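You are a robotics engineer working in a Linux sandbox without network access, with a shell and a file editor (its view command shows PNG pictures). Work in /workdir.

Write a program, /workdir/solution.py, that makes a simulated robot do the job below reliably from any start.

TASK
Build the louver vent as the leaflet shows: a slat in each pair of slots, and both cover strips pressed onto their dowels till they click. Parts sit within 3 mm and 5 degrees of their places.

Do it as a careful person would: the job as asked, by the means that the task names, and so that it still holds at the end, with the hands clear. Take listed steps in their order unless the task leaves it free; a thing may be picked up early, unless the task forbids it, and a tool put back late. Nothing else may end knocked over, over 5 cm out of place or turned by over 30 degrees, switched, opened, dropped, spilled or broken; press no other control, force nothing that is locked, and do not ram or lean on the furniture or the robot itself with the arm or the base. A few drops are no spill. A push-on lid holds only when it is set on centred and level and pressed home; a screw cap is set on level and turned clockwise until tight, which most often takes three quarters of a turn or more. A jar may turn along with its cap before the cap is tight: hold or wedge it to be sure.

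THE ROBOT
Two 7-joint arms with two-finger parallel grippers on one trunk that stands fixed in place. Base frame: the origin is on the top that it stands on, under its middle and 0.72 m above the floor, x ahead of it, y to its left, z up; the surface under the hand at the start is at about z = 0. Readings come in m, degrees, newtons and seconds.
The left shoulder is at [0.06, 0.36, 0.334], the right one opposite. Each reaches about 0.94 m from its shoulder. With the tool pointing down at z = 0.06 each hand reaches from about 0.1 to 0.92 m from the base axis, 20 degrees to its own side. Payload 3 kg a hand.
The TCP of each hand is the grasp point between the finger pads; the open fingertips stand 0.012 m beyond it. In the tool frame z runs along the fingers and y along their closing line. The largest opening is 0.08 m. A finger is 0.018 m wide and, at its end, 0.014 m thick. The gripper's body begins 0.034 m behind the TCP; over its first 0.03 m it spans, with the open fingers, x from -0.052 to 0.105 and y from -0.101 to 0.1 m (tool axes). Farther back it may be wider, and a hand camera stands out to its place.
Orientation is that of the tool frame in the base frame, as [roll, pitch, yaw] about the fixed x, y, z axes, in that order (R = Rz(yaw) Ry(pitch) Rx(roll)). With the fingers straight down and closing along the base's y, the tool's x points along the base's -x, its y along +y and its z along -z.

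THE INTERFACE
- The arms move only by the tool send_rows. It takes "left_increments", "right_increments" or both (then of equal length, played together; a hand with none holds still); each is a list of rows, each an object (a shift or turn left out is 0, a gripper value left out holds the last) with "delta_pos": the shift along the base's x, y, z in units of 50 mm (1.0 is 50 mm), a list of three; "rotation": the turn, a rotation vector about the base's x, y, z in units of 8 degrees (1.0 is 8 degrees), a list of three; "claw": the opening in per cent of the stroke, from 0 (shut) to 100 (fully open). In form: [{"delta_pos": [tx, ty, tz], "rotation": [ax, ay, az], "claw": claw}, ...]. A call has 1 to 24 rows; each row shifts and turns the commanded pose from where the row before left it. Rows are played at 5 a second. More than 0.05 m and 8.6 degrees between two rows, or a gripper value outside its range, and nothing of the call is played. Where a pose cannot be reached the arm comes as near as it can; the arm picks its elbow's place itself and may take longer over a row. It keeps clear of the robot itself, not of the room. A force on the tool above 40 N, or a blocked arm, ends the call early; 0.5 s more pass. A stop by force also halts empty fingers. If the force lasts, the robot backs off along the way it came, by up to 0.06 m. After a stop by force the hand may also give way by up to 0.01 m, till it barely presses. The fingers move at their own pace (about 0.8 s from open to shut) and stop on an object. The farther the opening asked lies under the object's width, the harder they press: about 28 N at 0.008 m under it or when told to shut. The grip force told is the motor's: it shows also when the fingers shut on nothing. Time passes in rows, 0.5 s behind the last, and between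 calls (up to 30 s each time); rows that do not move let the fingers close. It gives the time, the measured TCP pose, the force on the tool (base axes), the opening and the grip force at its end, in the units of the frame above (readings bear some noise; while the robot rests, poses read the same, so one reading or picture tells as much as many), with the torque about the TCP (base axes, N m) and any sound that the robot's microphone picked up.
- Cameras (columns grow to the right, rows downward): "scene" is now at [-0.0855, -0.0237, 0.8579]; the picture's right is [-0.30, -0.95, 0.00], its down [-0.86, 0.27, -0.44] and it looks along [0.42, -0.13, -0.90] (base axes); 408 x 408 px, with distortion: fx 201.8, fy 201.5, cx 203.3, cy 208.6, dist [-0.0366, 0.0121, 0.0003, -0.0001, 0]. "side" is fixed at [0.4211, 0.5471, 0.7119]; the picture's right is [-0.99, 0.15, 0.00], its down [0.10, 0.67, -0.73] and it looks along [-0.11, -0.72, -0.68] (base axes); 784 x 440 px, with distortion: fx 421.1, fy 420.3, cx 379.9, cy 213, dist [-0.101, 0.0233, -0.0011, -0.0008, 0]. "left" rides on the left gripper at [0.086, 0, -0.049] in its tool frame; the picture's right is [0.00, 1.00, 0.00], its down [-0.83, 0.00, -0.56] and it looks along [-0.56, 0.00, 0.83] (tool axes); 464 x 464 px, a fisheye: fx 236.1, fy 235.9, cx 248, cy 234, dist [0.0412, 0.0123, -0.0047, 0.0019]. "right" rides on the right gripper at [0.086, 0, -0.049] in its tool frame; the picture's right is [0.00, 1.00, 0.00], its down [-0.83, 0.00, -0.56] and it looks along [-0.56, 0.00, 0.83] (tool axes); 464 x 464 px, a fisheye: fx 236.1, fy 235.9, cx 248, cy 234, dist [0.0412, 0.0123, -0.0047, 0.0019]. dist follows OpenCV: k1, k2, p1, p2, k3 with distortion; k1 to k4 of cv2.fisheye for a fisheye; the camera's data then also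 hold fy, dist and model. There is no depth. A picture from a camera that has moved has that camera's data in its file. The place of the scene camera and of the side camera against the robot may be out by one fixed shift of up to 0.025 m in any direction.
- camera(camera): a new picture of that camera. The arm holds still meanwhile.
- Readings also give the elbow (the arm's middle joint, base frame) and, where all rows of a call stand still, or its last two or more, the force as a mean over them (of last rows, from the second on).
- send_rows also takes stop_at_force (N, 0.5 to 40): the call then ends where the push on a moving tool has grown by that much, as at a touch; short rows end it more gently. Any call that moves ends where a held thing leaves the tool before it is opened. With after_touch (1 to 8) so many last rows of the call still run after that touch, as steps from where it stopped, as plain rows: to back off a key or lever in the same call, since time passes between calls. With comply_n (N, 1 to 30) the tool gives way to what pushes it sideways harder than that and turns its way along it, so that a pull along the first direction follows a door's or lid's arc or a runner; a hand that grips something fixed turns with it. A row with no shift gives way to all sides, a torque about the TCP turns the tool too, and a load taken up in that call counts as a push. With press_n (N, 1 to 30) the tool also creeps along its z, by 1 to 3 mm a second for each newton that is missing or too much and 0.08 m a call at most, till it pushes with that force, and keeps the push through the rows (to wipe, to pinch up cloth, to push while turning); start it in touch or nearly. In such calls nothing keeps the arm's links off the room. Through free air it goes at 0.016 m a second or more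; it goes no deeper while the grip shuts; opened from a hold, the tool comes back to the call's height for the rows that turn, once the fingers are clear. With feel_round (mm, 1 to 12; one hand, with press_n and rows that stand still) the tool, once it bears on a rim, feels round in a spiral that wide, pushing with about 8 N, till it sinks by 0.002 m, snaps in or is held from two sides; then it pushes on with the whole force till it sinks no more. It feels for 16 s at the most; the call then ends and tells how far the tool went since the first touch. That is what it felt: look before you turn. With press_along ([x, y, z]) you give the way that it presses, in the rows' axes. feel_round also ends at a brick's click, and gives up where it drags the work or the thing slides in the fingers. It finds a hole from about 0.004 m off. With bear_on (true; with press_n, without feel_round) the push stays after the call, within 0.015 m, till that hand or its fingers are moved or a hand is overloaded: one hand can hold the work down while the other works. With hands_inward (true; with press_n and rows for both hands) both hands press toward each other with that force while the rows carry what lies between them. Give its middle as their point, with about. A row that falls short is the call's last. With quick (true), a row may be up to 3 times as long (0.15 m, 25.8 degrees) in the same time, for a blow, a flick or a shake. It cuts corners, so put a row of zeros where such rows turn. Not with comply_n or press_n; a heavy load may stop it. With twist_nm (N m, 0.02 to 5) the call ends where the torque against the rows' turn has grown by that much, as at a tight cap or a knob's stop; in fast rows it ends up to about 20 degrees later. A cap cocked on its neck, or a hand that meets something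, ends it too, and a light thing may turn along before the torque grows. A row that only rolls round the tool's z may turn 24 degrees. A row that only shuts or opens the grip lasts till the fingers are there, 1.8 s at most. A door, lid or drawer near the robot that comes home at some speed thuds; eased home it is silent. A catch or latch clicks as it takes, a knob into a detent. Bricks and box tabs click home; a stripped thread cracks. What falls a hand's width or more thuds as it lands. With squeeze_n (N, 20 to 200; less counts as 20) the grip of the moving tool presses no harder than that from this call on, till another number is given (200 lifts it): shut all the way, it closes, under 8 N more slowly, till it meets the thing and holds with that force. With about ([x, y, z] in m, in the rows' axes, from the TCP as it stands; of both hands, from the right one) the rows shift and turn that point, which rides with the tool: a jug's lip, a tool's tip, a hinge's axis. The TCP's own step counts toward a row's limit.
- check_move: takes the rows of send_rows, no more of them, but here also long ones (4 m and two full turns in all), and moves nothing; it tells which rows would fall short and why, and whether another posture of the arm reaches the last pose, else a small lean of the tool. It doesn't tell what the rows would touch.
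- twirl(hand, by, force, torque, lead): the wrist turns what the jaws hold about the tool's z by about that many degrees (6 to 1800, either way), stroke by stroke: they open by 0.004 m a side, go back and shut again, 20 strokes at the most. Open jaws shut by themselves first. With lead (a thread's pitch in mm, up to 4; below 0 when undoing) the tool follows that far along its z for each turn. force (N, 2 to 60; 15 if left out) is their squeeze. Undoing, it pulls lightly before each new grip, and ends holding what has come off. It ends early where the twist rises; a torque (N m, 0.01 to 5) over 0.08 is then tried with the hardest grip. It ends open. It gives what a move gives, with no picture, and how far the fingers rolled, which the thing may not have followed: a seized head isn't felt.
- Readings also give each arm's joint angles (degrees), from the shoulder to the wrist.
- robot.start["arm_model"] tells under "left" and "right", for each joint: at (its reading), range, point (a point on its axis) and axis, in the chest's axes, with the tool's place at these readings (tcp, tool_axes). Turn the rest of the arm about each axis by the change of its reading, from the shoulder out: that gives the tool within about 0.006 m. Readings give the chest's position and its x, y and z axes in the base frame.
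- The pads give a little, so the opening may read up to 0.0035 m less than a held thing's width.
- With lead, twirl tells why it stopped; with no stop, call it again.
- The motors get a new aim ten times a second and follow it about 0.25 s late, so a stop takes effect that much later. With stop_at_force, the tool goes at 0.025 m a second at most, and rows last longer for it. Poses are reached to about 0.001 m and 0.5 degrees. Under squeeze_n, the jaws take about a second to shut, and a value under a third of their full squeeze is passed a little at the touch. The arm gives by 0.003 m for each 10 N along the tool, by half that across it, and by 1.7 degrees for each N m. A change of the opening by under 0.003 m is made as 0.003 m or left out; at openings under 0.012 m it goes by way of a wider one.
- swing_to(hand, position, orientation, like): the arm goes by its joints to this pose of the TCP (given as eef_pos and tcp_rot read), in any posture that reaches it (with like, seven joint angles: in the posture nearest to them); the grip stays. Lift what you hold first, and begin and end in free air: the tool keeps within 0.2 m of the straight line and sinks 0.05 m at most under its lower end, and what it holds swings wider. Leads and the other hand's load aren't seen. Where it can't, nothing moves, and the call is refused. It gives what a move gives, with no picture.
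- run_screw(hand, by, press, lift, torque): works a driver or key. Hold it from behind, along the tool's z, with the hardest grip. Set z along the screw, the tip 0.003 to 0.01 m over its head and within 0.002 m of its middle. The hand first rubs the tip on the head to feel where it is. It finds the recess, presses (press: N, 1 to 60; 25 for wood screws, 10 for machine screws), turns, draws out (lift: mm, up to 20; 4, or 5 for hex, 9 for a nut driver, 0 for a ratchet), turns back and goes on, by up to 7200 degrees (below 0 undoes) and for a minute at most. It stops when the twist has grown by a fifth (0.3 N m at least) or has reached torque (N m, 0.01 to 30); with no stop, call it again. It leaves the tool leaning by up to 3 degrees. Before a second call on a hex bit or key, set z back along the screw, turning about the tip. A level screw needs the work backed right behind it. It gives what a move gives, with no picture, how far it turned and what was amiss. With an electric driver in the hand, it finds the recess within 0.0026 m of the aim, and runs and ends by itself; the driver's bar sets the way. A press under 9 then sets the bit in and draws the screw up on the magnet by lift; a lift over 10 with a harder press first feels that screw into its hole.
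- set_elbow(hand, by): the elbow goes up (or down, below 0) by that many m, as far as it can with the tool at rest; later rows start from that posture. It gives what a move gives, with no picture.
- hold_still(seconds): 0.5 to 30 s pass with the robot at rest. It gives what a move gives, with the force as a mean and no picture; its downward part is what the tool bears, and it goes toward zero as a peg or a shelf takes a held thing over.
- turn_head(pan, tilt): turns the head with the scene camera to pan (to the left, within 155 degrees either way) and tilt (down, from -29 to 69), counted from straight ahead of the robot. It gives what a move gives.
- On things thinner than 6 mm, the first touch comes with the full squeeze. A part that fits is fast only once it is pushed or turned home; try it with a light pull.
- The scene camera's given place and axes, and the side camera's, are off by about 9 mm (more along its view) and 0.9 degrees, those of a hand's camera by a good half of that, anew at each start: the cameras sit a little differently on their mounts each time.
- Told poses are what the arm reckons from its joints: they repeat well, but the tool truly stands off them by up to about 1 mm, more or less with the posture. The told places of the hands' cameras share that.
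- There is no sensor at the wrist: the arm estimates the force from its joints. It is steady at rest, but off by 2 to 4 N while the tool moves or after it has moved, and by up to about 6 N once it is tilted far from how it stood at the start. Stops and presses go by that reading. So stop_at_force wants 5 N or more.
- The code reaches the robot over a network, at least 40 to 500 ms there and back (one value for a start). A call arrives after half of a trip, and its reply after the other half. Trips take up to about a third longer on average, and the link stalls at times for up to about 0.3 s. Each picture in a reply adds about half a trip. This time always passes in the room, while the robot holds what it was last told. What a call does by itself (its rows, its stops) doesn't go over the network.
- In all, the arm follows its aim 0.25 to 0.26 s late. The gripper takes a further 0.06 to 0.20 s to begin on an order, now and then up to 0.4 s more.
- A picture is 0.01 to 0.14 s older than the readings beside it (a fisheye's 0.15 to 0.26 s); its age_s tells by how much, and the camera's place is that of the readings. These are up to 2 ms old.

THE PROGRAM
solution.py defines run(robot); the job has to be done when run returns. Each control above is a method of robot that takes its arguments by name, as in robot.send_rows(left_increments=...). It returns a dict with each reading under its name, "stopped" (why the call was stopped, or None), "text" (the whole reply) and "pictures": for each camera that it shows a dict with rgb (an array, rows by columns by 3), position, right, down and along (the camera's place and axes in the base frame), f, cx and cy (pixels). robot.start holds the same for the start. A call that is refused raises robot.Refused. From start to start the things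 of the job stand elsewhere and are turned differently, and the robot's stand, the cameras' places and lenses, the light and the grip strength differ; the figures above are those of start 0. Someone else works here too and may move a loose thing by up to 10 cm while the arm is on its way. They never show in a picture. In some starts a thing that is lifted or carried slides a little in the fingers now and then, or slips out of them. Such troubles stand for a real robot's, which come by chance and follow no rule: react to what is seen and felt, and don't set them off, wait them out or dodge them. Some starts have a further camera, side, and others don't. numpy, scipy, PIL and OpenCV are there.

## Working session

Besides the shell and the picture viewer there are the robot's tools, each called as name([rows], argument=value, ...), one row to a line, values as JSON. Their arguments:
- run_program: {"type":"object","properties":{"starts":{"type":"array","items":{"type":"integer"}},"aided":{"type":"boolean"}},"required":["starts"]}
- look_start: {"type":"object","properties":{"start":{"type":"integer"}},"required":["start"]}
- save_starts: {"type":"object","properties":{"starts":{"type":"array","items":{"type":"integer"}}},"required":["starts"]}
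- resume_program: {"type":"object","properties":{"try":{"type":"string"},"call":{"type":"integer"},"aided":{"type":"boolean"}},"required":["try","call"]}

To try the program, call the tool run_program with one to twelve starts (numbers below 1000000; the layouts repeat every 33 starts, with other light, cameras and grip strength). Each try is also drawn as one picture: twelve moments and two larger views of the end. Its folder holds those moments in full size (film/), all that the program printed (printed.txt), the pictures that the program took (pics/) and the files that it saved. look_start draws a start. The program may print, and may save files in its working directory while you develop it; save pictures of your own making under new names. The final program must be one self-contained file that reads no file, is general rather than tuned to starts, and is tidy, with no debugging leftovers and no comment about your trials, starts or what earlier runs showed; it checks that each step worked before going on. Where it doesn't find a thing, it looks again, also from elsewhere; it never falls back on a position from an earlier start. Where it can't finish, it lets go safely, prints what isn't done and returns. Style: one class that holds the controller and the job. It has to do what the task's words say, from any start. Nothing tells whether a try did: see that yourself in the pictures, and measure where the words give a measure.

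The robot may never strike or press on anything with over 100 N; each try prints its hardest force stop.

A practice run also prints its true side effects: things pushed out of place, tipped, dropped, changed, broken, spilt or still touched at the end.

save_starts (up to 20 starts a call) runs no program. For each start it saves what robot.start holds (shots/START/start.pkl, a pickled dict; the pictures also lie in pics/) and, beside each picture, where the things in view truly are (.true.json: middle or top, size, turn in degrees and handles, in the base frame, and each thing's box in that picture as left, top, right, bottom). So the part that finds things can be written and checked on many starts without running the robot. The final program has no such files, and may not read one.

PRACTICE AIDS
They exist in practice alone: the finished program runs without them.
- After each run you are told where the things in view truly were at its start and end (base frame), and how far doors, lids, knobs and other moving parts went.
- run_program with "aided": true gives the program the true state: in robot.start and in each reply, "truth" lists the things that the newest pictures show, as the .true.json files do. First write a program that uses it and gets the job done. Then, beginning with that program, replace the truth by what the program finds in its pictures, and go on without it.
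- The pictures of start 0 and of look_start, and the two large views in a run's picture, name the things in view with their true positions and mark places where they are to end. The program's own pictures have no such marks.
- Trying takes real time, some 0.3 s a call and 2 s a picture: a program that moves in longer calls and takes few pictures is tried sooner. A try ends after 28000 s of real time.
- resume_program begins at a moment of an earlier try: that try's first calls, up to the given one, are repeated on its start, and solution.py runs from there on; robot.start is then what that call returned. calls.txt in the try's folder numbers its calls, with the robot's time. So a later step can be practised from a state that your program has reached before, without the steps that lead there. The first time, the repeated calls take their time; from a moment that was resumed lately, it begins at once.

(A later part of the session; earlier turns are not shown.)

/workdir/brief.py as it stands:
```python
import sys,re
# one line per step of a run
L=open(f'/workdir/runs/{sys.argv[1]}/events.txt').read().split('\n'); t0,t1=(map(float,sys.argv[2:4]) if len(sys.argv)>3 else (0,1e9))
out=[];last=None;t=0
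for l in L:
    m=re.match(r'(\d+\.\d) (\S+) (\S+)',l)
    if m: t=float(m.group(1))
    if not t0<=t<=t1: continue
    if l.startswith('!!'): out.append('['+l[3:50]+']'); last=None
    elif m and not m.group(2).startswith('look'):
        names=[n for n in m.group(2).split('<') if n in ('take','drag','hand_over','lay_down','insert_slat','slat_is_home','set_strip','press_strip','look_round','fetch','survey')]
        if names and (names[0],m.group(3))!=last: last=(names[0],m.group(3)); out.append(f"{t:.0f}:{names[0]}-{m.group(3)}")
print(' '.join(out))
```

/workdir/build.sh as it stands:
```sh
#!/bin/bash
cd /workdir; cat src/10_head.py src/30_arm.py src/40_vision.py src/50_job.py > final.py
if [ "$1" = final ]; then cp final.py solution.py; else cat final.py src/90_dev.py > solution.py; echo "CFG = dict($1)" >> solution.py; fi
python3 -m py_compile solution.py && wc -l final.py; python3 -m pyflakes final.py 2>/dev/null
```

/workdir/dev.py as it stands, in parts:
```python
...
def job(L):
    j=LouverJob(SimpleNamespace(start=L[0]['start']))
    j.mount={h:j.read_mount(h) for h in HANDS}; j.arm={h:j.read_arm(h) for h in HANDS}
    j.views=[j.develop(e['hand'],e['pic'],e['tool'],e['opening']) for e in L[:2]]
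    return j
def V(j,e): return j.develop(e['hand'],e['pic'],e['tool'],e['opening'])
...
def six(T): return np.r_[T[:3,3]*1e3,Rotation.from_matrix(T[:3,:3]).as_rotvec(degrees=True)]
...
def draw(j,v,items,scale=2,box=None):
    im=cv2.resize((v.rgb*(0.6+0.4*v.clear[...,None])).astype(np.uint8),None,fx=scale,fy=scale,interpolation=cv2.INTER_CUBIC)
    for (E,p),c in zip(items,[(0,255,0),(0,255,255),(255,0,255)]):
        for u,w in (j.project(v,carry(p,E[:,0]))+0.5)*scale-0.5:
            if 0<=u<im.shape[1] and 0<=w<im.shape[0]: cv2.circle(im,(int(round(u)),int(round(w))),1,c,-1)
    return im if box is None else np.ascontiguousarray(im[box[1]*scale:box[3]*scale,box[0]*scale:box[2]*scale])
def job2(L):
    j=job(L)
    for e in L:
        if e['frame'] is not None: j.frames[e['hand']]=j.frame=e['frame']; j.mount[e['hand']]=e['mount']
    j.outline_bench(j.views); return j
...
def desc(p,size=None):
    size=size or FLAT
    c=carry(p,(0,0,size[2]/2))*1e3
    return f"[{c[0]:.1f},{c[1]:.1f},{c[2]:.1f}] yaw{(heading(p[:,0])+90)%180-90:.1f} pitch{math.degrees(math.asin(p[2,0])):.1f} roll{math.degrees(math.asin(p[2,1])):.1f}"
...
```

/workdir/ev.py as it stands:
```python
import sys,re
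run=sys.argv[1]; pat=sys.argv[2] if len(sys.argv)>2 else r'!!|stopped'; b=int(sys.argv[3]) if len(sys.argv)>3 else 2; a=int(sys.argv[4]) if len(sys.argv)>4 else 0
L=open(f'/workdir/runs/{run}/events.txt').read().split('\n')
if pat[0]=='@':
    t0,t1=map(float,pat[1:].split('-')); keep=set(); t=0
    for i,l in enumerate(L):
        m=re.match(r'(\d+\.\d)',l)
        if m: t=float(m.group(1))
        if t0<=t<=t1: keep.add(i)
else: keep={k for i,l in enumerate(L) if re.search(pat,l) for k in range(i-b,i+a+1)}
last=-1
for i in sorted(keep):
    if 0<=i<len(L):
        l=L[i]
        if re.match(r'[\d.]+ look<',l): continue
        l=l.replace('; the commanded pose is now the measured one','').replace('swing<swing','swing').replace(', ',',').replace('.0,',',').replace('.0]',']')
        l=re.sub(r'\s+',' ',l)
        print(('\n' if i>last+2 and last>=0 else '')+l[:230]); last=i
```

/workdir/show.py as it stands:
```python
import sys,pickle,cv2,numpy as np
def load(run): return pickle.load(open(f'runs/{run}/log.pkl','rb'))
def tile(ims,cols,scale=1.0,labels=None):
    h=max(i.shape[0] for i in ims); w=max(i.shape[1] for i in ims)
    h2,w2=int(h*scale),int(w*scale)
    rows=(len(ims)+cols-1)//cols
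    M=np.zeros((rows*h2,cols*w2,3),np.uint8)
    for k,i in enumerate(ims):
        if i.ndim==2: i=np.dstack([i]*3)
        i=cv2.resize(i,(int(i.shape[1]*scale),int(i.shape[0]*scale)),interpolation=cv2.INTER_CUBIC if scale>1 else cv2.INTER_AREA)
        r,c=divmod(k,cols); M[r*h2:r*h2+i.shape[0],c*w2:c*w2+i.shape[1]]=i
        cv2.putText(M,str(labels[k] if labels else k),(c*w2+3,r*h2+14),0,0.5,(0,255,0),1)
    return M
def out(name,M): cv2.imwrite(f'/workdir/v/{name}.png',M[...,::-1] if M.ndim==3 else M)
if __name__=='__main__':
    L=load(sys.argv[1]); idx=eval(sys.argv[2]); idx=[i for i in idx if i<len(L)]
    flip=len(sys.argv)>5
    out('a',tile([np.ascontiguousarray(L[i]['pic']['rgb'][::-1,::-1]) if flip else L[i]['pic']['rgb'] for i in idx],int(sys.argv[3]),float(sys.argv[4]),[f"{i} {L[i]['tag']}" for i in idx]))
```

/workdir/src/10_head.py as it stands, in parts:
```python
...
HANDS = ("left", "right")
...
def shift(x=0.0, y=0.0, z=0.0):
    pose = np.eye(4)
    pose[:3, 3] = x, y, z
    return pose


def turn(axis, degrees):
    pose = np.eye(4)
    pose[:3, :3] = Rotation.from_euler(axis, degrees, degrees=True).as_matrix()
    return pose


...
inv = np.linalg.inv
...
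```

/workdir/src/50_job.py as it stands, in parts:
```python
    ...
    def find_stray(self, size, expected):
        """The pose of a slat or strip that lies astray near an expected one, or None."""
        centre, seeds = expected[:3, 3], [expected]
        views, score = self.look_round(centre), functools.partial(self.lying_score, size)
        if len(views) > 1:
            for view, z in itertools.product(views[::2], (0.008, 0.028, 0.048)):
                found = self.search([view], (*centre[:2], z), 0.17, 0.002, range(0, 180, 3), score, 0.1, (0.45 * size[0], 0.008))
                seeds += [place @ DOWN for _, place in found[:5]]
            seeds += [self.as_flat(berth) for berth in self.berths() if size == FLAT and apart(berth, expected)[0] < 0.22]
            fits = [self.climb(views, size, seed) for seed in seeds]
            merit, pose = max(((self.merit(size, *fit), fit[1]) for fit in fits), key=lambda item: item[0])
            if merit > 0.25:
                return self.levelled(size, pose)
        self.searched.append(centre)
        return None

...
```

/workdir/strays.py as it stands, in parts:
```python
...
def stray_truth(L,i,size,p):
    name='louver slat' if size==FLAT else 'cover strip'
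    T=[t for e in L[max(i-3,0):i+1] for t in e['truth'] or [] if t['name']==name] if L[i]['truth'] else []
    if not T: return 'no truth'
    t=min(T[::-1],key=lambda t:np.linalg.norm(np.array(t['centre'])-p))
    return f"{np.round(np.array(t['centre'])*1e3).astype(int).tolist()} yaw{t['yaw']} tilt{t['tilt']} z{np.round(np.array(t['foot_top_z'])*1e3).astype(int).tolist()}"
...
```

```bash
cd /workdir && sed -i 's/(0.45 \* size\[0\], 0.008)/(0.85 * size[0], 0.008)/' src/50_job.py && python3 strays.py 20 021_start1 021_start3 018_start13 2>&1 | cut -c1-120 | awk '/ran:/{printf "%s %s %s",$1,$2,$4; getline; print}' | head -40; ./build.sh 'slat=0.5,miss=0.25,strip=0.4,smiss=1,limit=1100,seed=2'
```

```text
021_start1 23 7.9s   0.40 0.50 0 [444.0,13.4,18.0] yaw-0.2 pitch-0.3 roll-43.5 | [445, 14, 20] yaw-90.0 tilt45 z[4, 36]
021_start1 36 7.9s   0.55 0.55 None [444.8,212.1,40.3] yaw0.3 pitch-0.1 roll-6.6 | [445, 213, 39] yaw-124.0 tilt90 z[36, 42]
021_start1 42 7.9s   0.38 0.38 None [356.5,67.3,39.7] yaw89.7 pitch-0.4 roll-0.4 | [357, 68, 39] yaw-179.0 tilt90 z[36, 42]
021_start1 47 8.3s   0.55 0.55 None [445.6,210.3,38.8] yaw7.1 pitch-0.2 roll-1.2 | [446, 211, 39] yaw99.0 tilt90 z[36, 42]
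021_start1 53 7.7s   0.34 0.34 None [357.7,69.3,45.5] yaw89.9 pitch0.6 roll0.1 | [358, 69, 45] yaw-180.0 tilt90 z[42, 48]
021_start1 59 7.6s   0.35 0.35 None [357.1,69.7,44.8] yaw89.7 pitch1.1 roll-3.7 | [357, 69, 45] yaw-179.0 tilt90 z[42, 48]
021_start1 65 7.1s   0.60 0.60 None [319.7,-209.6,29.4] yaw-0.7 pitch-0.5 roll-2.3 | [320, -210, 27] yaw-91.0 tilt90 z[24, 30]
021_start3 14 7.5s   0.81 0.81 None [443.4,-183.0,10.3] yaw-0.1 pitch-0.6 roll-25.9 | [444, -182, 10] yaw-90.0 tilt64 z[-1, 21]
021_start3 18 7.6s   0.81 0.81 None [432.4,-167.6,3.7] yaw0.4 pitch0.2 roll-2.1 | [432, -169, 3] yaw101.0 tilt90 z[0, 6]
021_start3 22 7.7s   0.74 0.74 None [400.3,-169.9,3.1] yaw0.6 pitch-0.2 roll-0.1 | [400, -171, 3] yaw-113.0 tilt90 z[0, 6]
021_start3 26 7.6s   0.74 0.74 None [361.7,-172.0,5.2] yaw-0.3 pitch-2.8 roll-5.9 | [363, -173, 3] yaw-115.0 tilt90 z[0, 6]
021_start3 40 7.2s   0.42 0.53 9 [459.0,-294.9,33.0] yaw0.1 pitch-1.4 roll-81.5 | [458, -292, 31] yaw-90.0 tilt0 z[12, 51]
021_start3 45 8.5s   0.58 0.58 None [442.5,-3.1,40.3] yaw-7.2 pitch0.1 roll-0.2 | [442, -3, 39] yaw78.0 tilt90 z[36, 42]
021_start3 59 8.2s   0.59 0.59 None [445.3,-57.9,40.1] yaw-4.9 pitch0.9 roll-4.3 | [446, -57, 39] yaw-111.0 tilt90 z[36, 42]
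021_start3 65 7.5s   0.43 0.43 None [356.7,70.9,39.7] yaw-89.7 pitch-0.8 roll-1.1 | [356, 72, 39] yaw-178.0 tilt90 z[36, 42]
021_start3 75 6.4s   0.63 0.63 None [391.6,439.4,29.7] yaw-17.8 pitch0.4 roll45.1 | [393, 441, 26] yaw-108.0 tilt46 z[11, 42]
021_start3 80 5.7s   0.59 0.59 None [380.3,441.5,24.8] yaw-20.5 pitch-0.1 roll42.6 | [381, 441, 26] yaw-110.0 tilt46 z[11, 42]
018_start13 62 6.0s   0.47 0.47 False [63.6,-120.4,7.9] yaw-10.9 pitch-0.8 roll-11.5 | [62, -120, 6] yaw169.0 tilt180 z[0, 12]
018_start13 65 2.2s   0.72 0.72 False [63.4,-122.1,8.2] yaw-11.1 pitch-0.8 roll-14.3 | [62, -120, 6] yaw169.0 tilt180 z[0, 12]
018_start13 68 2.2s   0.72 0.72 False [62.8,-122.1,7.9] yaw-10.7 pitch-0.1 roll-11.9 | [62, -120, 6] yaw169.0 tilt180 z[0, 12]
018_start13 71 2.2s   0.71 0.71 False [63.2,-122.1,8.2] yaw-10.8 pitch-0.4 roll-11.6 | [62, -120, 6] yaw169.0 tilt180 z[0, 12]
018_start13 73 2.1s   0.71 0.71 False [63.5,-122.3,8.6] yaw-10.9 pitch-0.5 roll-11.4 | [62, -120, 6] yaw169.0 tilt180 z[0, 12]
1289 final.py
```

run_program(starts=[1,10], aided=true)

```text
start 1: the program ran to its end; ended at 1106 s after 773 calls; force stops 4, the hardest at 46 N; side effects: none; picture: runs/022_start1/film.png
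truly, at the start (base frame, m): louver slat middle [0.462, 0.498, 0.031], turned -88.0 degrees; louver slat middle [0.463, 0.458, 0.031], turned -88.0 degrees; louver slat middle [0.464, 0.418, 0.031], turned -88.0 degrees; louver slat middle [0.465, 0.378, 0.031], turned -88.0 degrees; louver slat middle [0.32, -0.186, 0.031], turned -91.0 degrees; louver slat middle [0.319, -0.226, 0.031], turned -91.0 degrees; louver slat middle [0.319, -0.266, 0.031], turned -91.0 degrees; louver slat middle [0.318, -0.306, 0.031], turned -91.0 degrees; louver slat middle [0.317, -0.346, 0.031], turned -91.0 degrees; cover strip middle [0.157, -0.021, 0.006], turned -77.0 degrees; cover strip middle [0.249, 0.073, 0.006], turned -85.0 degrees; leaflet middle [0.692, 0.199, 0.133], turned -90.0 degrees; slat stand middle [0.464, 0.438, 0.012], turned 2.0 degrees; louver frame middle [0.445, 0.07, 0.023], turned -90.0 degrees; folding rule middle [0.73, -0.4, 0.017], turned -80.0 degrees; slat stand middle [0.319, -0.266, 0.012], turned -1.0 degrees
truly, at the end (base frame, m): louver slat middle [0.462, 0.498, 0.031], turned -88.0 degrees; louver slat middle [0.463, 0.458, 0.031], turned -88.0 degrees; louver slat middle [0.464, 0.418, 0.031], turned -88.0 degrees; louver slat middle [0.465, 0.378, 0.031], turned -88.0 degrees; louver slat middle [0.381, -0.118, 0.036], turned -90.0 degrees; louver slat middle [0.382, -0.09, 0.036], turned -90.0 degrees; louver slat middle [0.383, -0.062, 0.037], turned -90.0 degrees; louver slat middle [0.384, -0.034, 0.037], turned -90.0 degrees; louver slat middle [0.368, 0.067, 0.032], turned 88.0 degrees; cover strip middle [0.157, -0.021, 0.006], turned -77.0 degrees; cover strip middle [0.249, 0.073, 0.006], turned -85.0 degrees
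Not finished, time: 5 slats and 2 cover strips are not in place.
empty [4, 5, 6, 7, 8] covers 0 forced 1 199s entered x; 302s hand_over x; 305s SLIP; 305s sweep x; 358s take x; 450s HIT move<settle<insert_slat; 461s HIT move<settle<insert_slat; 472s HIT move<insert_slat<build_slats

start 10: the program ran to its end; ended at 673 s after 540 calls; force stops 1, the hardest at 40 N; side effects: none; picture: runs/022_start10/film.png
truly, at the start (base frame, m): louver slat middle [0.446, 0.251, 0.031], turned -74.0 degrees; louver slat middle [0.456, 0.213, 0.031], turned -74.0 degrees; louver slat middle [0.467, 0.174, 0.031], turned -74.0 degrees; louver slat middle [0.478, 0.136, 0.031], turned -74.0 degrees; louver slat middle [0.505, -0.435, 0.031], turned -115.0 degrees; louver slat middle [0.489, -0.471, 0.031], turned -115.0 degrees; louver slat middle [0.472, -0.508, 0.031], turned -115.0 degrees; louver slat middle [0.455, -0.544, 0.031], turned -115.0 degrees; louver slat middle [0.438, -0.58, 0.031], turned -115.0 degrees; cover strip middle [0.112, -0.136, 0.006], turned -77.0 degrees; cover strip middle [0.223, -0.091, 0.006], turned -86.0 degrees; leaflet middle [0.651, -0.129, 0.133], turned -94.0 degrees; louver frame middle [0.395, -0.13, 0.023], turned -90.0 degrees; slat stand middle [0.462, 0.194, 0.012], turned 16.0 degrees; slat stand middle [0.472, -0.508, 0.012], turned -25.0 degrees
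truly, at the end (base frame, m): louver slat middle [0.446, 0.251, 0.031], turned -74.0 degrees; louver slat middle [0.456, 0.213, 0.031], turned -74.0 degrees; louver slat middle [0.467, 0.174, 0.031], turned -74.0 degrees; louver slat middle [0.478, 0.136, 0.031], turned -74.0 degrees; louver slat middle [0.308, -0.13, 0.055], turned -180.0 degrees; louver slat middle [0.445, -0.472, 0.031], turned -115.0 degrees; louver slat middle [0.469, -0.507, 0.031], turned -115.0 degrees; louver slat middle [0.455, -0.544, 0.031], turned -115.0 degrees; louver slat middle [0.438, -0.581, 0.031], turned -115.0 degrees; cover strip middle [0.112, -0.136, 0.006], turned -77.0 degrees; cover strip middle [0.223, -0.091, 0.006], turned -86.0 degrees
Not finished, a slat would not go in: 9 slats and 2 cover strips are not in place.
empty [0, 1, 2, 3, 4, 5, 6, 7, 8] covers 0 forced 2 49s locate_slat x; 206s slat_is_home x; 253s SLIP; 253s hand_over x; 258s HIT move<bring<lay_down; 274s stray#39 none; 300s take x; 311s take x
```

```bash
cd /workdir && python3 brief.py 022_start1 0 480; python3 ev.py 022_start1 @283-362 | cut -c1-210
```

```text
2:survey-l 5:survey-r 49:fetch-l 58:take-l 74:insert_slat-l 89:slat_is_home-l 92:fetch-l 98:take-l 114:insert_slat-l 130:slat_is_home-l 132:fetch-l 139:take-l 156:insert_slat-l 167:slat_is_home-l 170:fetch-l 176:take-l 192:insert_slat-l [forced miss [ 0. -4.] 0.00] 195:insert_slat-l [entered x] 201:insert_slat-l 214:slat_is_home-l 217:fetch-l 224:take-l 237:insert_slat-l [forced miss [0. 4.] 0.00] 240:insert_slat-l [forced drop] 242:insert_slat-l 247:look_round-l [stray#33] 280:fetch-r 292:take-r [hand_over x] [SLIP] [sweep x] 307:look_round-r [stray#38] 338:fetch-r 345:take-r [take x] 360:look_round-r [stray#43] 390:fetch-r 398:take-r 412:hand_over-l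 420:hand_over-r 428:hand_over-l 431:insert_slat-l [HIT move<settle<insert_slat] 452:insert_slat-l [HIT move<settle<insert_slat] 462:insert_slat-l [HIT move<insert_slat<build_slats] 474:insert_slat-l
284.3 swing<park<travel l [339.8,360.2,500.4] [-179.8,-19.8,179.9] F=[-0.8,-0.6,0.9] o=0.08 q=[0,-36,0,125,0,110,0] 
287.5 swing<travel<fetch r [435.3,106.7,124.2] [149.7,-12.5,-13.2] F=[1.6,-1.8,0.4] o=0.047 q=[56,38,2,93,-22,76,-96] 
288.9 move<travel<fetch r [435.9,105.9,73.7] [149.8,-12.6,-13.5] F=[0,-2.9,1] o=0.047 q=[56,43,2,92,-22,72,-94] 
289.9 look#34 fetch right
 fit n=124 met=0.64 [-0.1 -0.8 -0.1] [ 0. -0. 0.5]
291.7 move<take<fetch r [435,82.4,48.1] [150.1,-13,-14] F=[1.6,-0.5,1.6] o=0.047 q=[55,43,1,98,-24,67,-92] 
293.1 move<settle<take r [435.3,79.3,45.9] [150.1,-13,-14] F=[-0.4,0.5,1.2] o=0.047 q=[54,43,1,98,-24,66,-92] 
294.5 move<settle<take r [435.4,79.4,45.9] [150.1,-13,-14] F=[-0.4,-1,1.2] o=0.047 q=[54,43,1,98,-24,66,-92] 
295.9 move<settle<take r [435.5,78.9,45.5] [149.6,-12.8,-13.5] F=[0.7,-2.1,0.6] o=0.047 q=[54,43,1,98,-24,67,-92] 
297.3 move<settle<take r [435.3,79.9,45.7] [149.6,-12.8,-13.5] F=[1,-0.5,1.6] o=0.047 q=[54,43,1,98,-24,67,-92] 
299.0 move<take<fetch r [435.8,64.6,31] [149.6,-12.8,-13.5] F=[-0.1,-0.6,1.8] o=0.047 q=[54,43,1,100,-25,64,-92] 
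300.9 grip<take<fetch r [435.6,64.1,31.2] [149.8,-12.9,-13.6] F=[-0.7,-3,2.4] o=0.0371 q=[54,43,1,100,-25,64,-92] 
302.3 move<take<fetch r [435.1,74,41.4] [150,-12.6,-12.6] F=[-0.6,-14.9,-4.9] o=0.0371 q=[54,43,2,99,-25,65,-93] 
!! hand_over x
303.7 move<withdraw<bring r [435.6,78.4,104.2] [150.1,-12.9,-14] F=[2.6,-0.8,-6.8] o=0.0368 q=[54,36,2,100,-24,71,-94] 
305.4 move<sweep<<genexpr> r [403.9,82,104.8] [161.9,-8.5,-44] F=[1.7,-0.9,1.1] o=0.0 q=[51,30,2,109,-8,60,-76] ['stopped in row 5 (right hand): the held thing left the tool']
!! SLIP
!! sweep x
306.6 move<withdraw<look_round r [403.8,82.3,125.3] [161.9,-8.5,-44] F=[0.2,-1.9,-0.9] o=0.0 q=[51,28,3,109,-8,62,-76] 
308.4 grip<look_round<find_stray r [403.9,82.3,125.1] [161.9,-8.5,-44] F=[0.2,-1.8,-0.9] o=0.08 q=[51,28,3,109,-8,62,-76] 
312.0 swing<travel<look_round r [444.8,73.9,219.8] [179.7,-19.8,-179.9] F=[0.9,0.1,0.7] o=0.08 q=[44,20,1,107,15,68,37] 
313.2 move<travel<look_round r [472.9,74.7,219.8] [179.8,-19.9,-179.9] F=[0.7,-1.1,2.5] o=0.08 q=[42,24,0,101,14,71,36] 
314.2 look#35 look_round right
315.8 move<withdraw<travel r [445,73.5,219.6] [179.8,-19.8,-179.9] F=[1.2,0.9,1.8] o=0.08 q=[44,20,1,107,15,68,37] 
317.4 swing<travel<look_round r [444.8,184.6,160.1] [179.9,-20,-179.9] F=[0.5,-0.1,2] o=0.08 q=[50,39,1,86,16,69,43] 
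318.6 move<travel<look_round r [472.6,183.9,159.7] [-179.9,-20,-179.9] F=[0.4,-1,2.4] o=0.08 q=[48,42,1,80,15,72,42] 
319.6 look#36 look_round right
321.2 move<withdraw<travel r [445,184.1,160.4] [-179.9,-20,180] F=[1.3,0.5,2.1] o=0.08 q=[50,39,2,86,15,69,44] 
323.1 swing<travel<look_round r [383.2,74.3,160] [179.9,-20,-179.9] F=[1.9,2,1.8] o=0.08 q=[48,19,2,118,17,57,38] 
324.1 look#37 look_round right
326.0 swing<travel<look_round r [444.7,-35.8,159.7] [180,-20.1,-179.9] F=[0.5,0.7,1] o=0.08 q=[40,15,-3,124,15,58,27] 
327.2 move<travel<look_round r [472.9,-36,159.8] [-179.9,-20.1,-179.9] F=[-0.8,-0.9,1.8] o=0.08 q=[38,18,-4,119,14,60,26] 
328.2 look#38 look_round right
!! stray#38
338.0 grip<fetch<fetch_stray r [472.9,-35.9,159.8] [-179.9,-20,-179.9] F=[-0.7,-0.8,1.8] o=0.047 q=[38,18,-4,119,14,60,26] 
339.2 move<withdraw<travel r [444.6,-35.6,159.8] [-180,-19.9,-179.9] F=[1.6,0.1,2.1] o=0.047 q=[39,15,-3,124,15,58,27] 
341.4 swing<travel<fetch r [417.8,62,124.8] [172.9,-25.5,-92.6] F=[0.1,-2,1.5] o=0.047 q=[50,31,2,105,-10,70,-28] 
342.6 move<travel<fetch r [417.9,62,119.5] [173,-25.5,-92.8] F=[0.4,-1.2,2.2] o=0.047 q=[50,31,2,105,-10,70,-28] 
343.6 look#39 fetch right
 fit n=124 met=0.58 [ 0. -0.7 0.1] [ 0. 0. -0.5]
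345.4 move<take<fetch r [413.8,47.4,87.9] [172.5,-25.6,-92.1] F=[0.9,-0.1,2] o=0.047 q=[50,33,2,108,-11,65,-28] 
346.8 move<settle<take r [413.1,45.6,84.1] [172.5,-25.6,-92.1] F=[1.3,0.3,0.3] o=0.047 q=[50,33,2,108,-11,65,-28] 
348.2 move<settle<take r [413.8,44.9,84.6] [172.5,-25.6,-92.1] F=[0,-1,0.8] o=0.047 q=[50,33,2,108,-11,65,-28] 
349.6 move<settle<take r [413,45.4,84.3] [173.1,-26,-92.4] F=[0.8,-0.6,0.3] o=0.047 q=[50,33,2,108,-11,65,-27] 
351.0 move<settle<take r [413.4,45.8,84.1] [172.5,-25.6,-92.1] F=[0.1,-0.7,2.1] o=0.047 q=[50,33,2,108,-11,65,-28] 
352.8 move<take<fetch r [410.7,37.5,68.1] [172.9,-25.5,-92.3] F=[1.2,0.7,8.2] o=0.0467 q=[49,34,2,110,-11,62,-27] 
354.4 grip<take<fetch r [412.1,38.8,69.7] [172.7,-25.3,-92.2] F=[2.8,2.3,10] o=0.0 q=[49,34,2,110,-11,62,-28] 
356.9 grip<take<fetch r [411.8,39.4,70.5] [172.6,-25.3,-92.2] F=[-0.8,-0.9,-0.1] o=0.0467 q=[49,34,2,110,-11,62,-28] 
358.2 move<take<fetch r [414.2,48.5,91.5] [172.8,-25.8,-92.2] F=[0.4,-1,-1.1] o=0.0467 q=[50,32,2,108,-11,66,-28] 
!! take x
359.6 move<withdraw<look_round r [414.4,49.2,125.1] [172.8,-25.8,-92.2] F=[0.7,-0.2,-0.1] o=0.0467 q=[49,29,3,108,-11,69,-28] 
361.0 grip<look_round<find_stray r [414.4,49.1,124.9] [172.8,-25.8,-92.2] F=[0.7,-0.4,0] o=0.0798 q=[49,29,3,108,-11,69,-28] 
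```

View /workdir/runs/022_start1/film.png

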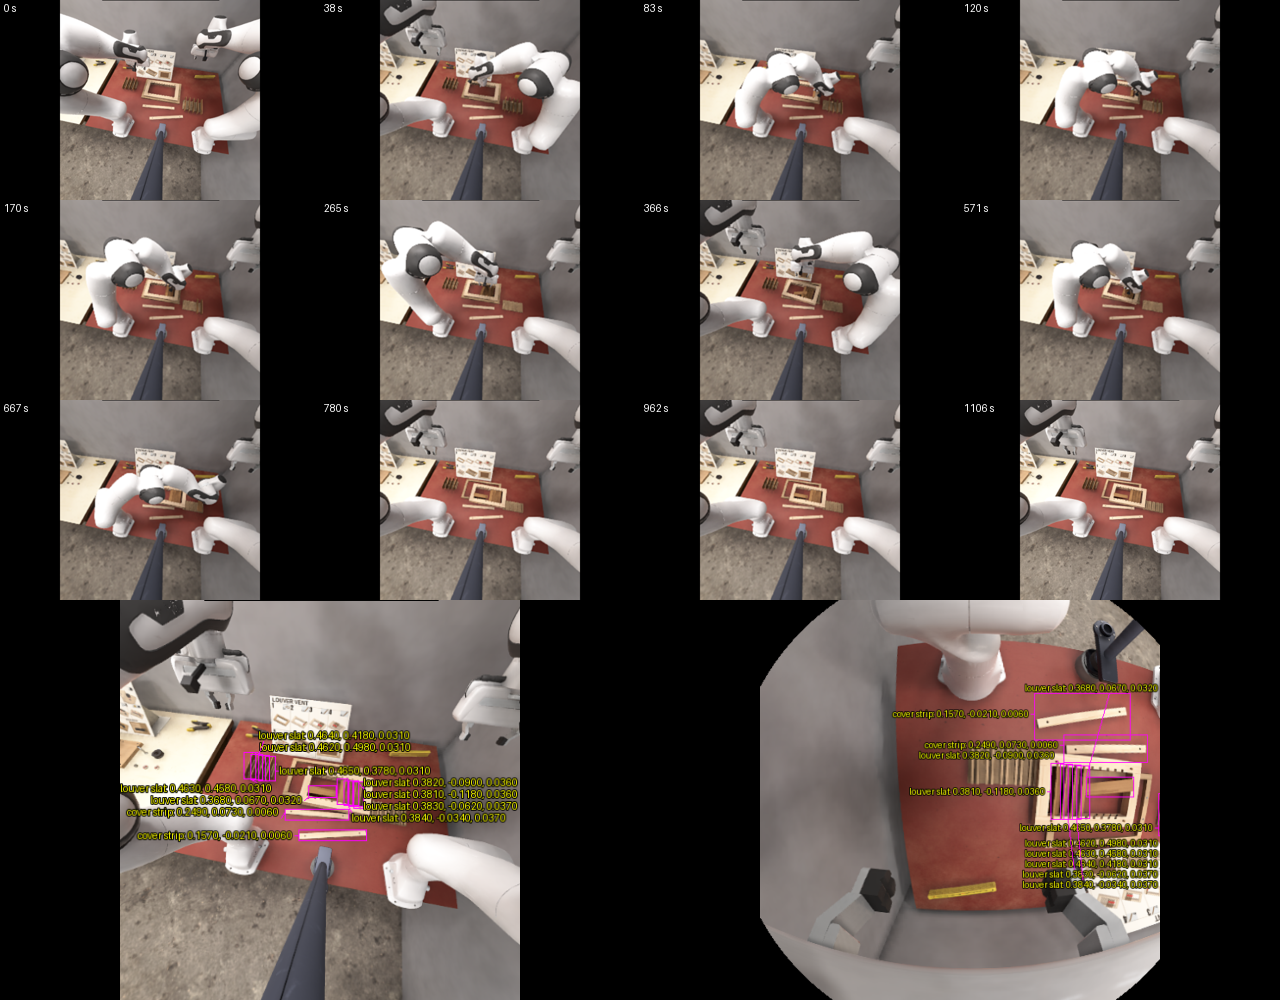

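```bash
cd /workdir && python3 brief.py 022_start10 0 700; python3 ev.py 022_start10 @44-50 | cut -c1-200; python3 ev.py 022_start10 @192-207 | cut -c1-200;  python3 ev.py 022_start10 @240-262 | cut -c1-220; python3 - <<'E'
from strays import *
for run in ('022_start10','022_start1'):
    L=load(run)
    for i,e in enumerate(L):
        if 'stray' in e and i<60:
            size,c,p=e['stray']; print(run,i,p is not None and desc(p),'|',stray_truth(L,i,size,(c if p is None else p)[:3,3]))
E
```

```text
2:survey-l 4:survey-r 44:fetch-r [locate_slat x] 54:survey-r 58:fetch-r 65:take-r [forced drop] 78:look_round-r [stray#17] 108:survey-r 113:fetch-r 120:take-r [forced drop] 134:look_round-r [stray#24] 165:survey-r 170:fetch-r 177:take-r 192:insert_slat-r 206:slat_is_home-r [slat_is_home x] 208:look_round-r [stray#34] 235:fetch-r 243:take-r [SLIP] [hand_over x] 258:lay_down-r [HIT move<bring<lay_down] 259:lay_down-r 262:look_round-r [stray#39 none] 285:survey-r 289:fetch-r 296:take-r [take x] 301:fetch-r 308:take-r [take x] 312:fetch-r 319:take-r [take x] 324:fetch-r 330:take-r [take x] 335:fetch-r 342:take-r [take x] 347:fetch-r 353:take-r [take x] 358:fetch-r 365:take-r [take x] 369:fetch-r 376:take-r [take x] 381:fetch-r 388:take-r [take x] 392:fetch-r 399:take-r [take x] 407:fetch-r 414:take-r [take x] 419:fetch-r 425:take-r [take x] 430:fetch-r 437:take-r [take x] 442:fetch-r 448:take-r [take x] 453:fetch-r 460:take-r [take x] 465:fetch-r 472:take-r [take x] 477:fetch-r 483:take-r [take x] 488:fetch-r 495:take-r [take x] 504:fetch-r 510:take-r [take x] 515:fetch-r 522:take-r [take x] 530:fetch-r 537:take-r [take x] 546:fetch-r 552:take-r [take x] 557:fetch-r 564:take-r [take x] 570:fetch-r 576:take-r [take x] 585:fetch-r 592:take-r [take x] 600:fetch-r 607:take-r [take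 x] 612:fetch-r 619:take-r [take x] 624:fetch-r 630:take-r [take x] 635:fetch-r 642:take-r [take x] 647:fetch-r 653:take-r [take x] 658:fetch-r 665:take-r [take x]
45.9 swing<travel<fetch r [394.8,-435.6,125.2] [-180,0.1,155.9] F=[0.1,0.9,0.2] o=0.026 q=[-10,-8,-3,166,-1,22,12] 
47.7 move<travel<fetch r [501.5,-435.3,86.8] [-180,0,155.9] F=[0.4,-0.5,-0.1] o=0.026 q=[-8,12,-2,147,1,20,14] 
48.6 look#10 fetch right
 fit n=124 met=0.04 [-0.7 -0.6 0. ] [ 0. -0. -0.2]
!! locate_slat x
192.7 look#28 present right
 fit n=124 met=0.50 [-1. 0.2 -1.4] [-0. -0.7 0. ]
 fit n=124 met=0.50 [-0.1 0. 0.4] [-0. -0.3 -0. ]
 fit n=390 met=0.90 [ 0.2 0.1 -0.1] [-0.1 0. -0. ]
194.3 move<settle<insert_slat r [395.3,-277.7,73.5] [149.7,-0.1,-179.4] F=[-2.5,0.2,6] o=0.0053 q=[8,6,0,159,72,32,-60] 
195.6 move<settle<insert_slat r [394.2,-278.4,70.8] [150.2,-1.2,179.8] F=[-0.7,-2.5,2] o=0.0053 q=[8,6,0,159,71,31,-58] 
196.8 move<settle<insert_slat r [395,-277.8,72] [150.2,-0.9,-179.9] F=[-0.6,-2.4,2] o=0.0053 q=[8,6,1,159,71,31,-58] 
198.1 move<settle<insert_slat r [394.4,-277.7,70.8] [150,-1,-179.6] F=[0.2,-2.2,3] o=0.0053 q=[8,6,1,159,71,32,-59] 
199.6 move<insert_slat<build_slats r [393.7,-271.1,58.5] [150.1,-1.2,-179.6] F=[-1.4,-2.9,2.5] o=0.0053 q=[8,9,2,157,75,31,-61] 
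 entered: short [ 0.3 0.9 -1.1]
200.4 look#29 entered right
 fit n=112 met=0.59 [ 0. -0.2 0.2] [ 0. -0. 0.1]
202.2 grip<insert_slat<build_slats r [394.7,-269.9,57.9] [150,-1.4,-179.3] F=[-0.6,-2.2,1.3] o=0.0123 q=[8,10,2,157,74,31,-61] 
203.1 insert_slat<build_slats<run r [394.7,-269.9,57.9] [150,-1.4,-179.3] F=[-0.7,-2.1,1.4] o=0.0123 q=[8,10,2,157,74,31,-61] 
204.4 move<insert_slat<build_slats r [394.4,-281.5,78.4] [150,-1.4,-179.3] F=[-0.2,-1.1,-1.6] o=0.0123 q=[8,5,0,159,68,32,-57] 
205.7 move<slat_is_home<build_slats r [393.9,-241.3,125] [150.1,-1.4,-179.4] F=[-0.5,-1.5,-0.6] o=0.0123 q=[11,-5,3,162,62,34,-43] 
206.5 look#30 slat_is_home right
 fit n=390 met=0.89 [ 0. 0. -0.1] [-0.1 0. 0.2]
!! slat_is_home x
240.4 move<travel<fetch r [412,-225.8,85.7] [154.1,-29.2,-8.6] F=[0.1,-0.6,1.4] o=0.047 q=[20,8,10,154,-74,41,-66] 
241.3 look#35 fetch right
 fit n=124 met=0.79 [ 0.3 -0.6 -0.1] [ 0. -0. 0.]
242.8 move<take<fetch r [414.8,-247.2,58.8] [154.1,-29.2,-8.6] F=[-0.2,-0.3,1.3] o=0.047 q=[19,13,8,153,-83,40,-61] 
244.1 move<settle<take r [414.7,-249.8,55.5] [154.1,-29.2,-8.6] F=[-0.6,0.2,1.2] o=0.047 q=[19,13,7,153,-84,39,-60] 
245.4 move<settle<take r [414.2,-249.6,55.1] [154,-29.1,-9.1] F=[-0.7,0.2,1.5] o=0.047 q=[19,14,8,153,-83,40,-60] 
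246.7 move<settle<take r [414.7,-249.5,54.9] [154.5,-28.9,-9] F=[-1.4,-0.5,1.7] o=0.047 q=[18,14,7,153,-84,39,-60] 
247.9 move<settle<take r [414.2,-250.6,55.2] [154.5,-28.9,-9] F=[-1.7,0.1,1.1] o=0.047 q=[18,13,7,153,-84,39,-60] 
249.8 move<take<fetch r [414.9,-261.9,41.6] [154.4,-28.8,-9] F=[0.3,-0.1,2] o=0.047 q=[18,16,6,153,-88,38,-57] ["stopped in row 5 (right hand): the force on the tool changed by as much as was asked; the commanded pose no
251.4 grip<take<fetch r [415.5,-260.8,43.3] [153.9,-29,-8.9] F=[-1.7,-2.7,8.1] o=0.0364 q=[18,16,6,153,-87,39,-58] 
252.8 move<take<fetch r [414.4,-245.6,60.3] [154.3,-29,-8.7] F=[-1.5,2.2,11.1] o=0.0053 q=[19,12,8,153,-82,39,-61] ['stopped in row 2 (right hand): the held thing left the tool']
!! SLIP
!! hand_over x
254.1 move<withdraw<bring r [395.4,-248,102] [154.3,-28.9,-9] F=[0.7,0.1,0.5] o=0.005 q=[19,2,10,159,-74,40,-69] 
257.2 move<sweep<<genexpr> r [307.7,-144.2,101.5] [-179.9,-14.9,-90.2] F=[-1.5,-1.2,-0.7] o=0.005 q=[26,-2,18,162,-19,32,-29] 
258.4 move<bring<lay_down r [309.2,-143.6,74.7] [-179.9,-15,-90.2] F=[-0.2,-0.2,2.7] o=0.0053 q=[25,4,17,160,-27,28,-23] ['stopped in row 2 (right hand): the force on the tool passed its limit at 40 N (the readings are f
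!! HIT move<bring<lay_down
259.4 move<lay_down<recover_slat r [309,-143.7,74.7] [-180,-14.9,-90.2] F=[-0.3,-1.2,1.1] o=0.0053 q=[25,4,17,160,-27,28,-23] ["stopped in row 2 (right hand): the force on the tool changed by as much as was asked; the co
260.9 grip<lay_down<recover_slat r [309,-143.7,74.7] [-180,-14.9,-90.2] F=[-0.3,-1.3,0.6] o=0.0473 q=[25,4,17,160,-27,28,-23] 
022_start10 17 [504.2,-439.2,31.6] yaw-25.7 pitch1.1 roll87.0 | [505, -435, 31] yaw-115.0 tilt0 z[12, 51]
022_start10 24 [505.6,-433.1,26.7] yaw-22.7 pitch-6.0 roll83.0 | [505, -435, 31] yaw-115.0 tilt0 z[12, 51]
022_start10 34 [404.3,-261.5,33.4] yaw-15.6 pitch15.4 roll34.7 | [404, -261, 32] yaw-85.0 tilt56 z[-1, 66]
022_start10 39 False | [308, -130, 55] yaw-180.0 tilt0 z[36, 75]
022_start1 33 [446.8,59.6,31.7] yaw-13.5 pitch12.6 roll41.9 | [446, 60, 32] yaw-89.0 tilt50 z[-1, 65]
022_start1 38 [410.3,78.4,37.7] yaw87.3 pitch25.8 roll6.4 | [410, 77, 36] yaw83.0 tilt92 z[0, 73]
022_start1 43 [397.0,80.1,36.1] yaw85.0 pitch24.2 roll4.1 | [397, 80, 36] yaw82.0 tilt91 z[0, 71]
022_start1 54 [321.2,-306.9,32.8] yaw-0.3 pitch-0.6 roll-88.6 | [320, -306, 31] yaw-91.0 tilt180 z[12, 51]
```

```bash
cd /workdir && python3 ev.py 022_start10 @289-313 | cut -c1-200; python3 - <<'E'
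from dev import *
L=load('022_start10'); j=job2(L); ims=[]
for i in (10,13,28,29,42,43):
    e=L[i]; v=V(j,e); print(i,e['tag'],[round(f[3],2) for f in e['fits']])
    ims.append(draw(j,v,[(f[0],f[2]) for f in e['fits'][-2:] if len(f[0])<200][-1:],1))
out('a',tile(ims,3,1.0))
t=[t for t in L[0]['start']['truth'] if t['name']=='louver frame'][0]; T=shift(*t['centre'][:2])@turn('z',t['yaw'])
for h in HANDS: print(h,six(inv(T)@j.frames[h]),six(inv(job(L).mount[h])@j.mount[h]))
E
```

```text
289.4 grip<fetch<fetch_slat r [339.5,-359.7,499.9] [-180,-19.8,-179.8] F=[0.3,-0.5,-0.1] o=0.0263 q=[0,-36,0,125,0,110,0] 
292.2 swing<travel<fetch r [395.3,-464.6,125] [179.9,-6.3,165.3] F=[-0.6,-0.7,1.6] o=0.0263 q=[-15,-5,-3,161,-1,31,-2] 
293.6 move<travel<fetch r [453.2,-464.8,87.2] [-180,-5.9,164.8] F=[-1.3,-0.4,0.9] o=0.0263 q=[-13,9,-2,151,1,26,0] 
294.5 look#42 fetch right
 fit n=124 met=0.95 [-3.5 -0.6 -0. ] [ 0. -0. 1.6]
296.1 move<take<fetch r [455.1,-478.1,72.7] [179.9,-6,154.4] F=[0,-0.3,0.8] o=0.0263 q=[-14,12,-3,150,4,24,6] 
297.3 move<settle<take r [455,-477.6,68.7] [-180,-6,154.4] F=[-0.3,0.1,0.3] o=0.0263 q=[-14,13,-3,150,4,24,6] 
298.6 move<take<fetch r [455.6,-477.9,63.9] [-180,-6,154.4] F=[-0.7,-1,1] o=0.0263 q=[-14,14,-3,149,4,23,6] ["stopped in row 3 (right hand): the force on the tool changed by as much as was asked; the 
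299.6 move<take<fetch r [454.6,-477.8,94.2] [-180,-6,154.4] F=[-0.8,-0.5,-0.2] o=0.0263 q=[-14,8,-3,150,3,28,6] 
!! take x
300.8 grip<fetch<fetch_slat r [454.9,-477.8,93.9] [179.9,-6,154.4] F=[-0.8,-0.5,-0.3] o=0.0263 q=[-14,8,-3,150,3,28,6] 
302.5 move<withdraw<travel r [394.5,-477.5,125.1] [179.9,-5.9,154.4] F=[0.9,-1.2,0.8] o=0.0263 q=[-15,-5,-5,161,1,30,6] 
303.5 swing<travel<fetch r [394.9,-464.6,124.8] [179.9,-6,165.1] F=[-1.3,-1.4,-0.1] o=0.0263 q=[-13,-5,-4,161,-1,30,-2] 
305.0 move<travel<fetch r [454.1,-464.7,87.3] [179.9,-6.1,165] F=[-1.2,-0.5,1.2] o=0.0263 q=[-12,9,-3,151,1,26,-1] 
305.9 look#43 fetch right
 fit n=124 met=0.97 [-3.4 -0.2 -0. ] [ 0. -0. 1.5]
307.5 move<take<fetch r [455.2,-477.9,72.6] [179.9,-6,154.4] F=[-0.4,0.1,1] o=0.0263 q=[-16,12,-1,150,3,24,6] 
308.8 move<settle<take r [455.1,-477.6,68.8] [179.9,-6,154.4] F=[-0.9,-1.5,1] o=0.0263 q=[-16,13,-1,150,3,24,6] 
310.0 move<take<fetch r [455.5,-477.9,64.1] [-180,-6,154.4] F=[0.2,-0.9,1.4] o=0.0263 q=[-16,14,-1,149,3,23,6] ["stopped in row 3 (right hand): the force on the tool changed by as much as was asked; t
311.1 move<take<fetch r [455,-477.8,94] [179.9,-5.9,154.4] F=[-0.6,-1,-0.4] o=0.0263 q=[-15,8,-1,150,2,28,7] 
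!! take x
312.3 grip<fetch<fetch_slat r [455.2,-477.8,93.8] [179.9,-6,154.4] F=[-0.5,-0.8,-0.4] o=0.0263 q=[-16,8,-1,150,2,28,7] 
10 fetch [np.float64(0.04)]
13 fetch [np.float64(0.86)]
28 present [np.float64(0.5), np.float64(0.5), np.float64(0.9)]
29 entered [np.float64(0.59)]
42 fetch [np.float64(0.95)]
43 fetch [np.float64(0.97)]
left [ 0.02  0.61  0.01  0.   -0.01 -0.27] [-3.95  2.74 13.8  -0.37 -0.62  0.22]
right [ 0.47  0.87 -0.03  0.    0.   -0.16] [  2.29   0.99 -12.89   0.17  -0.86  -0.64]
```

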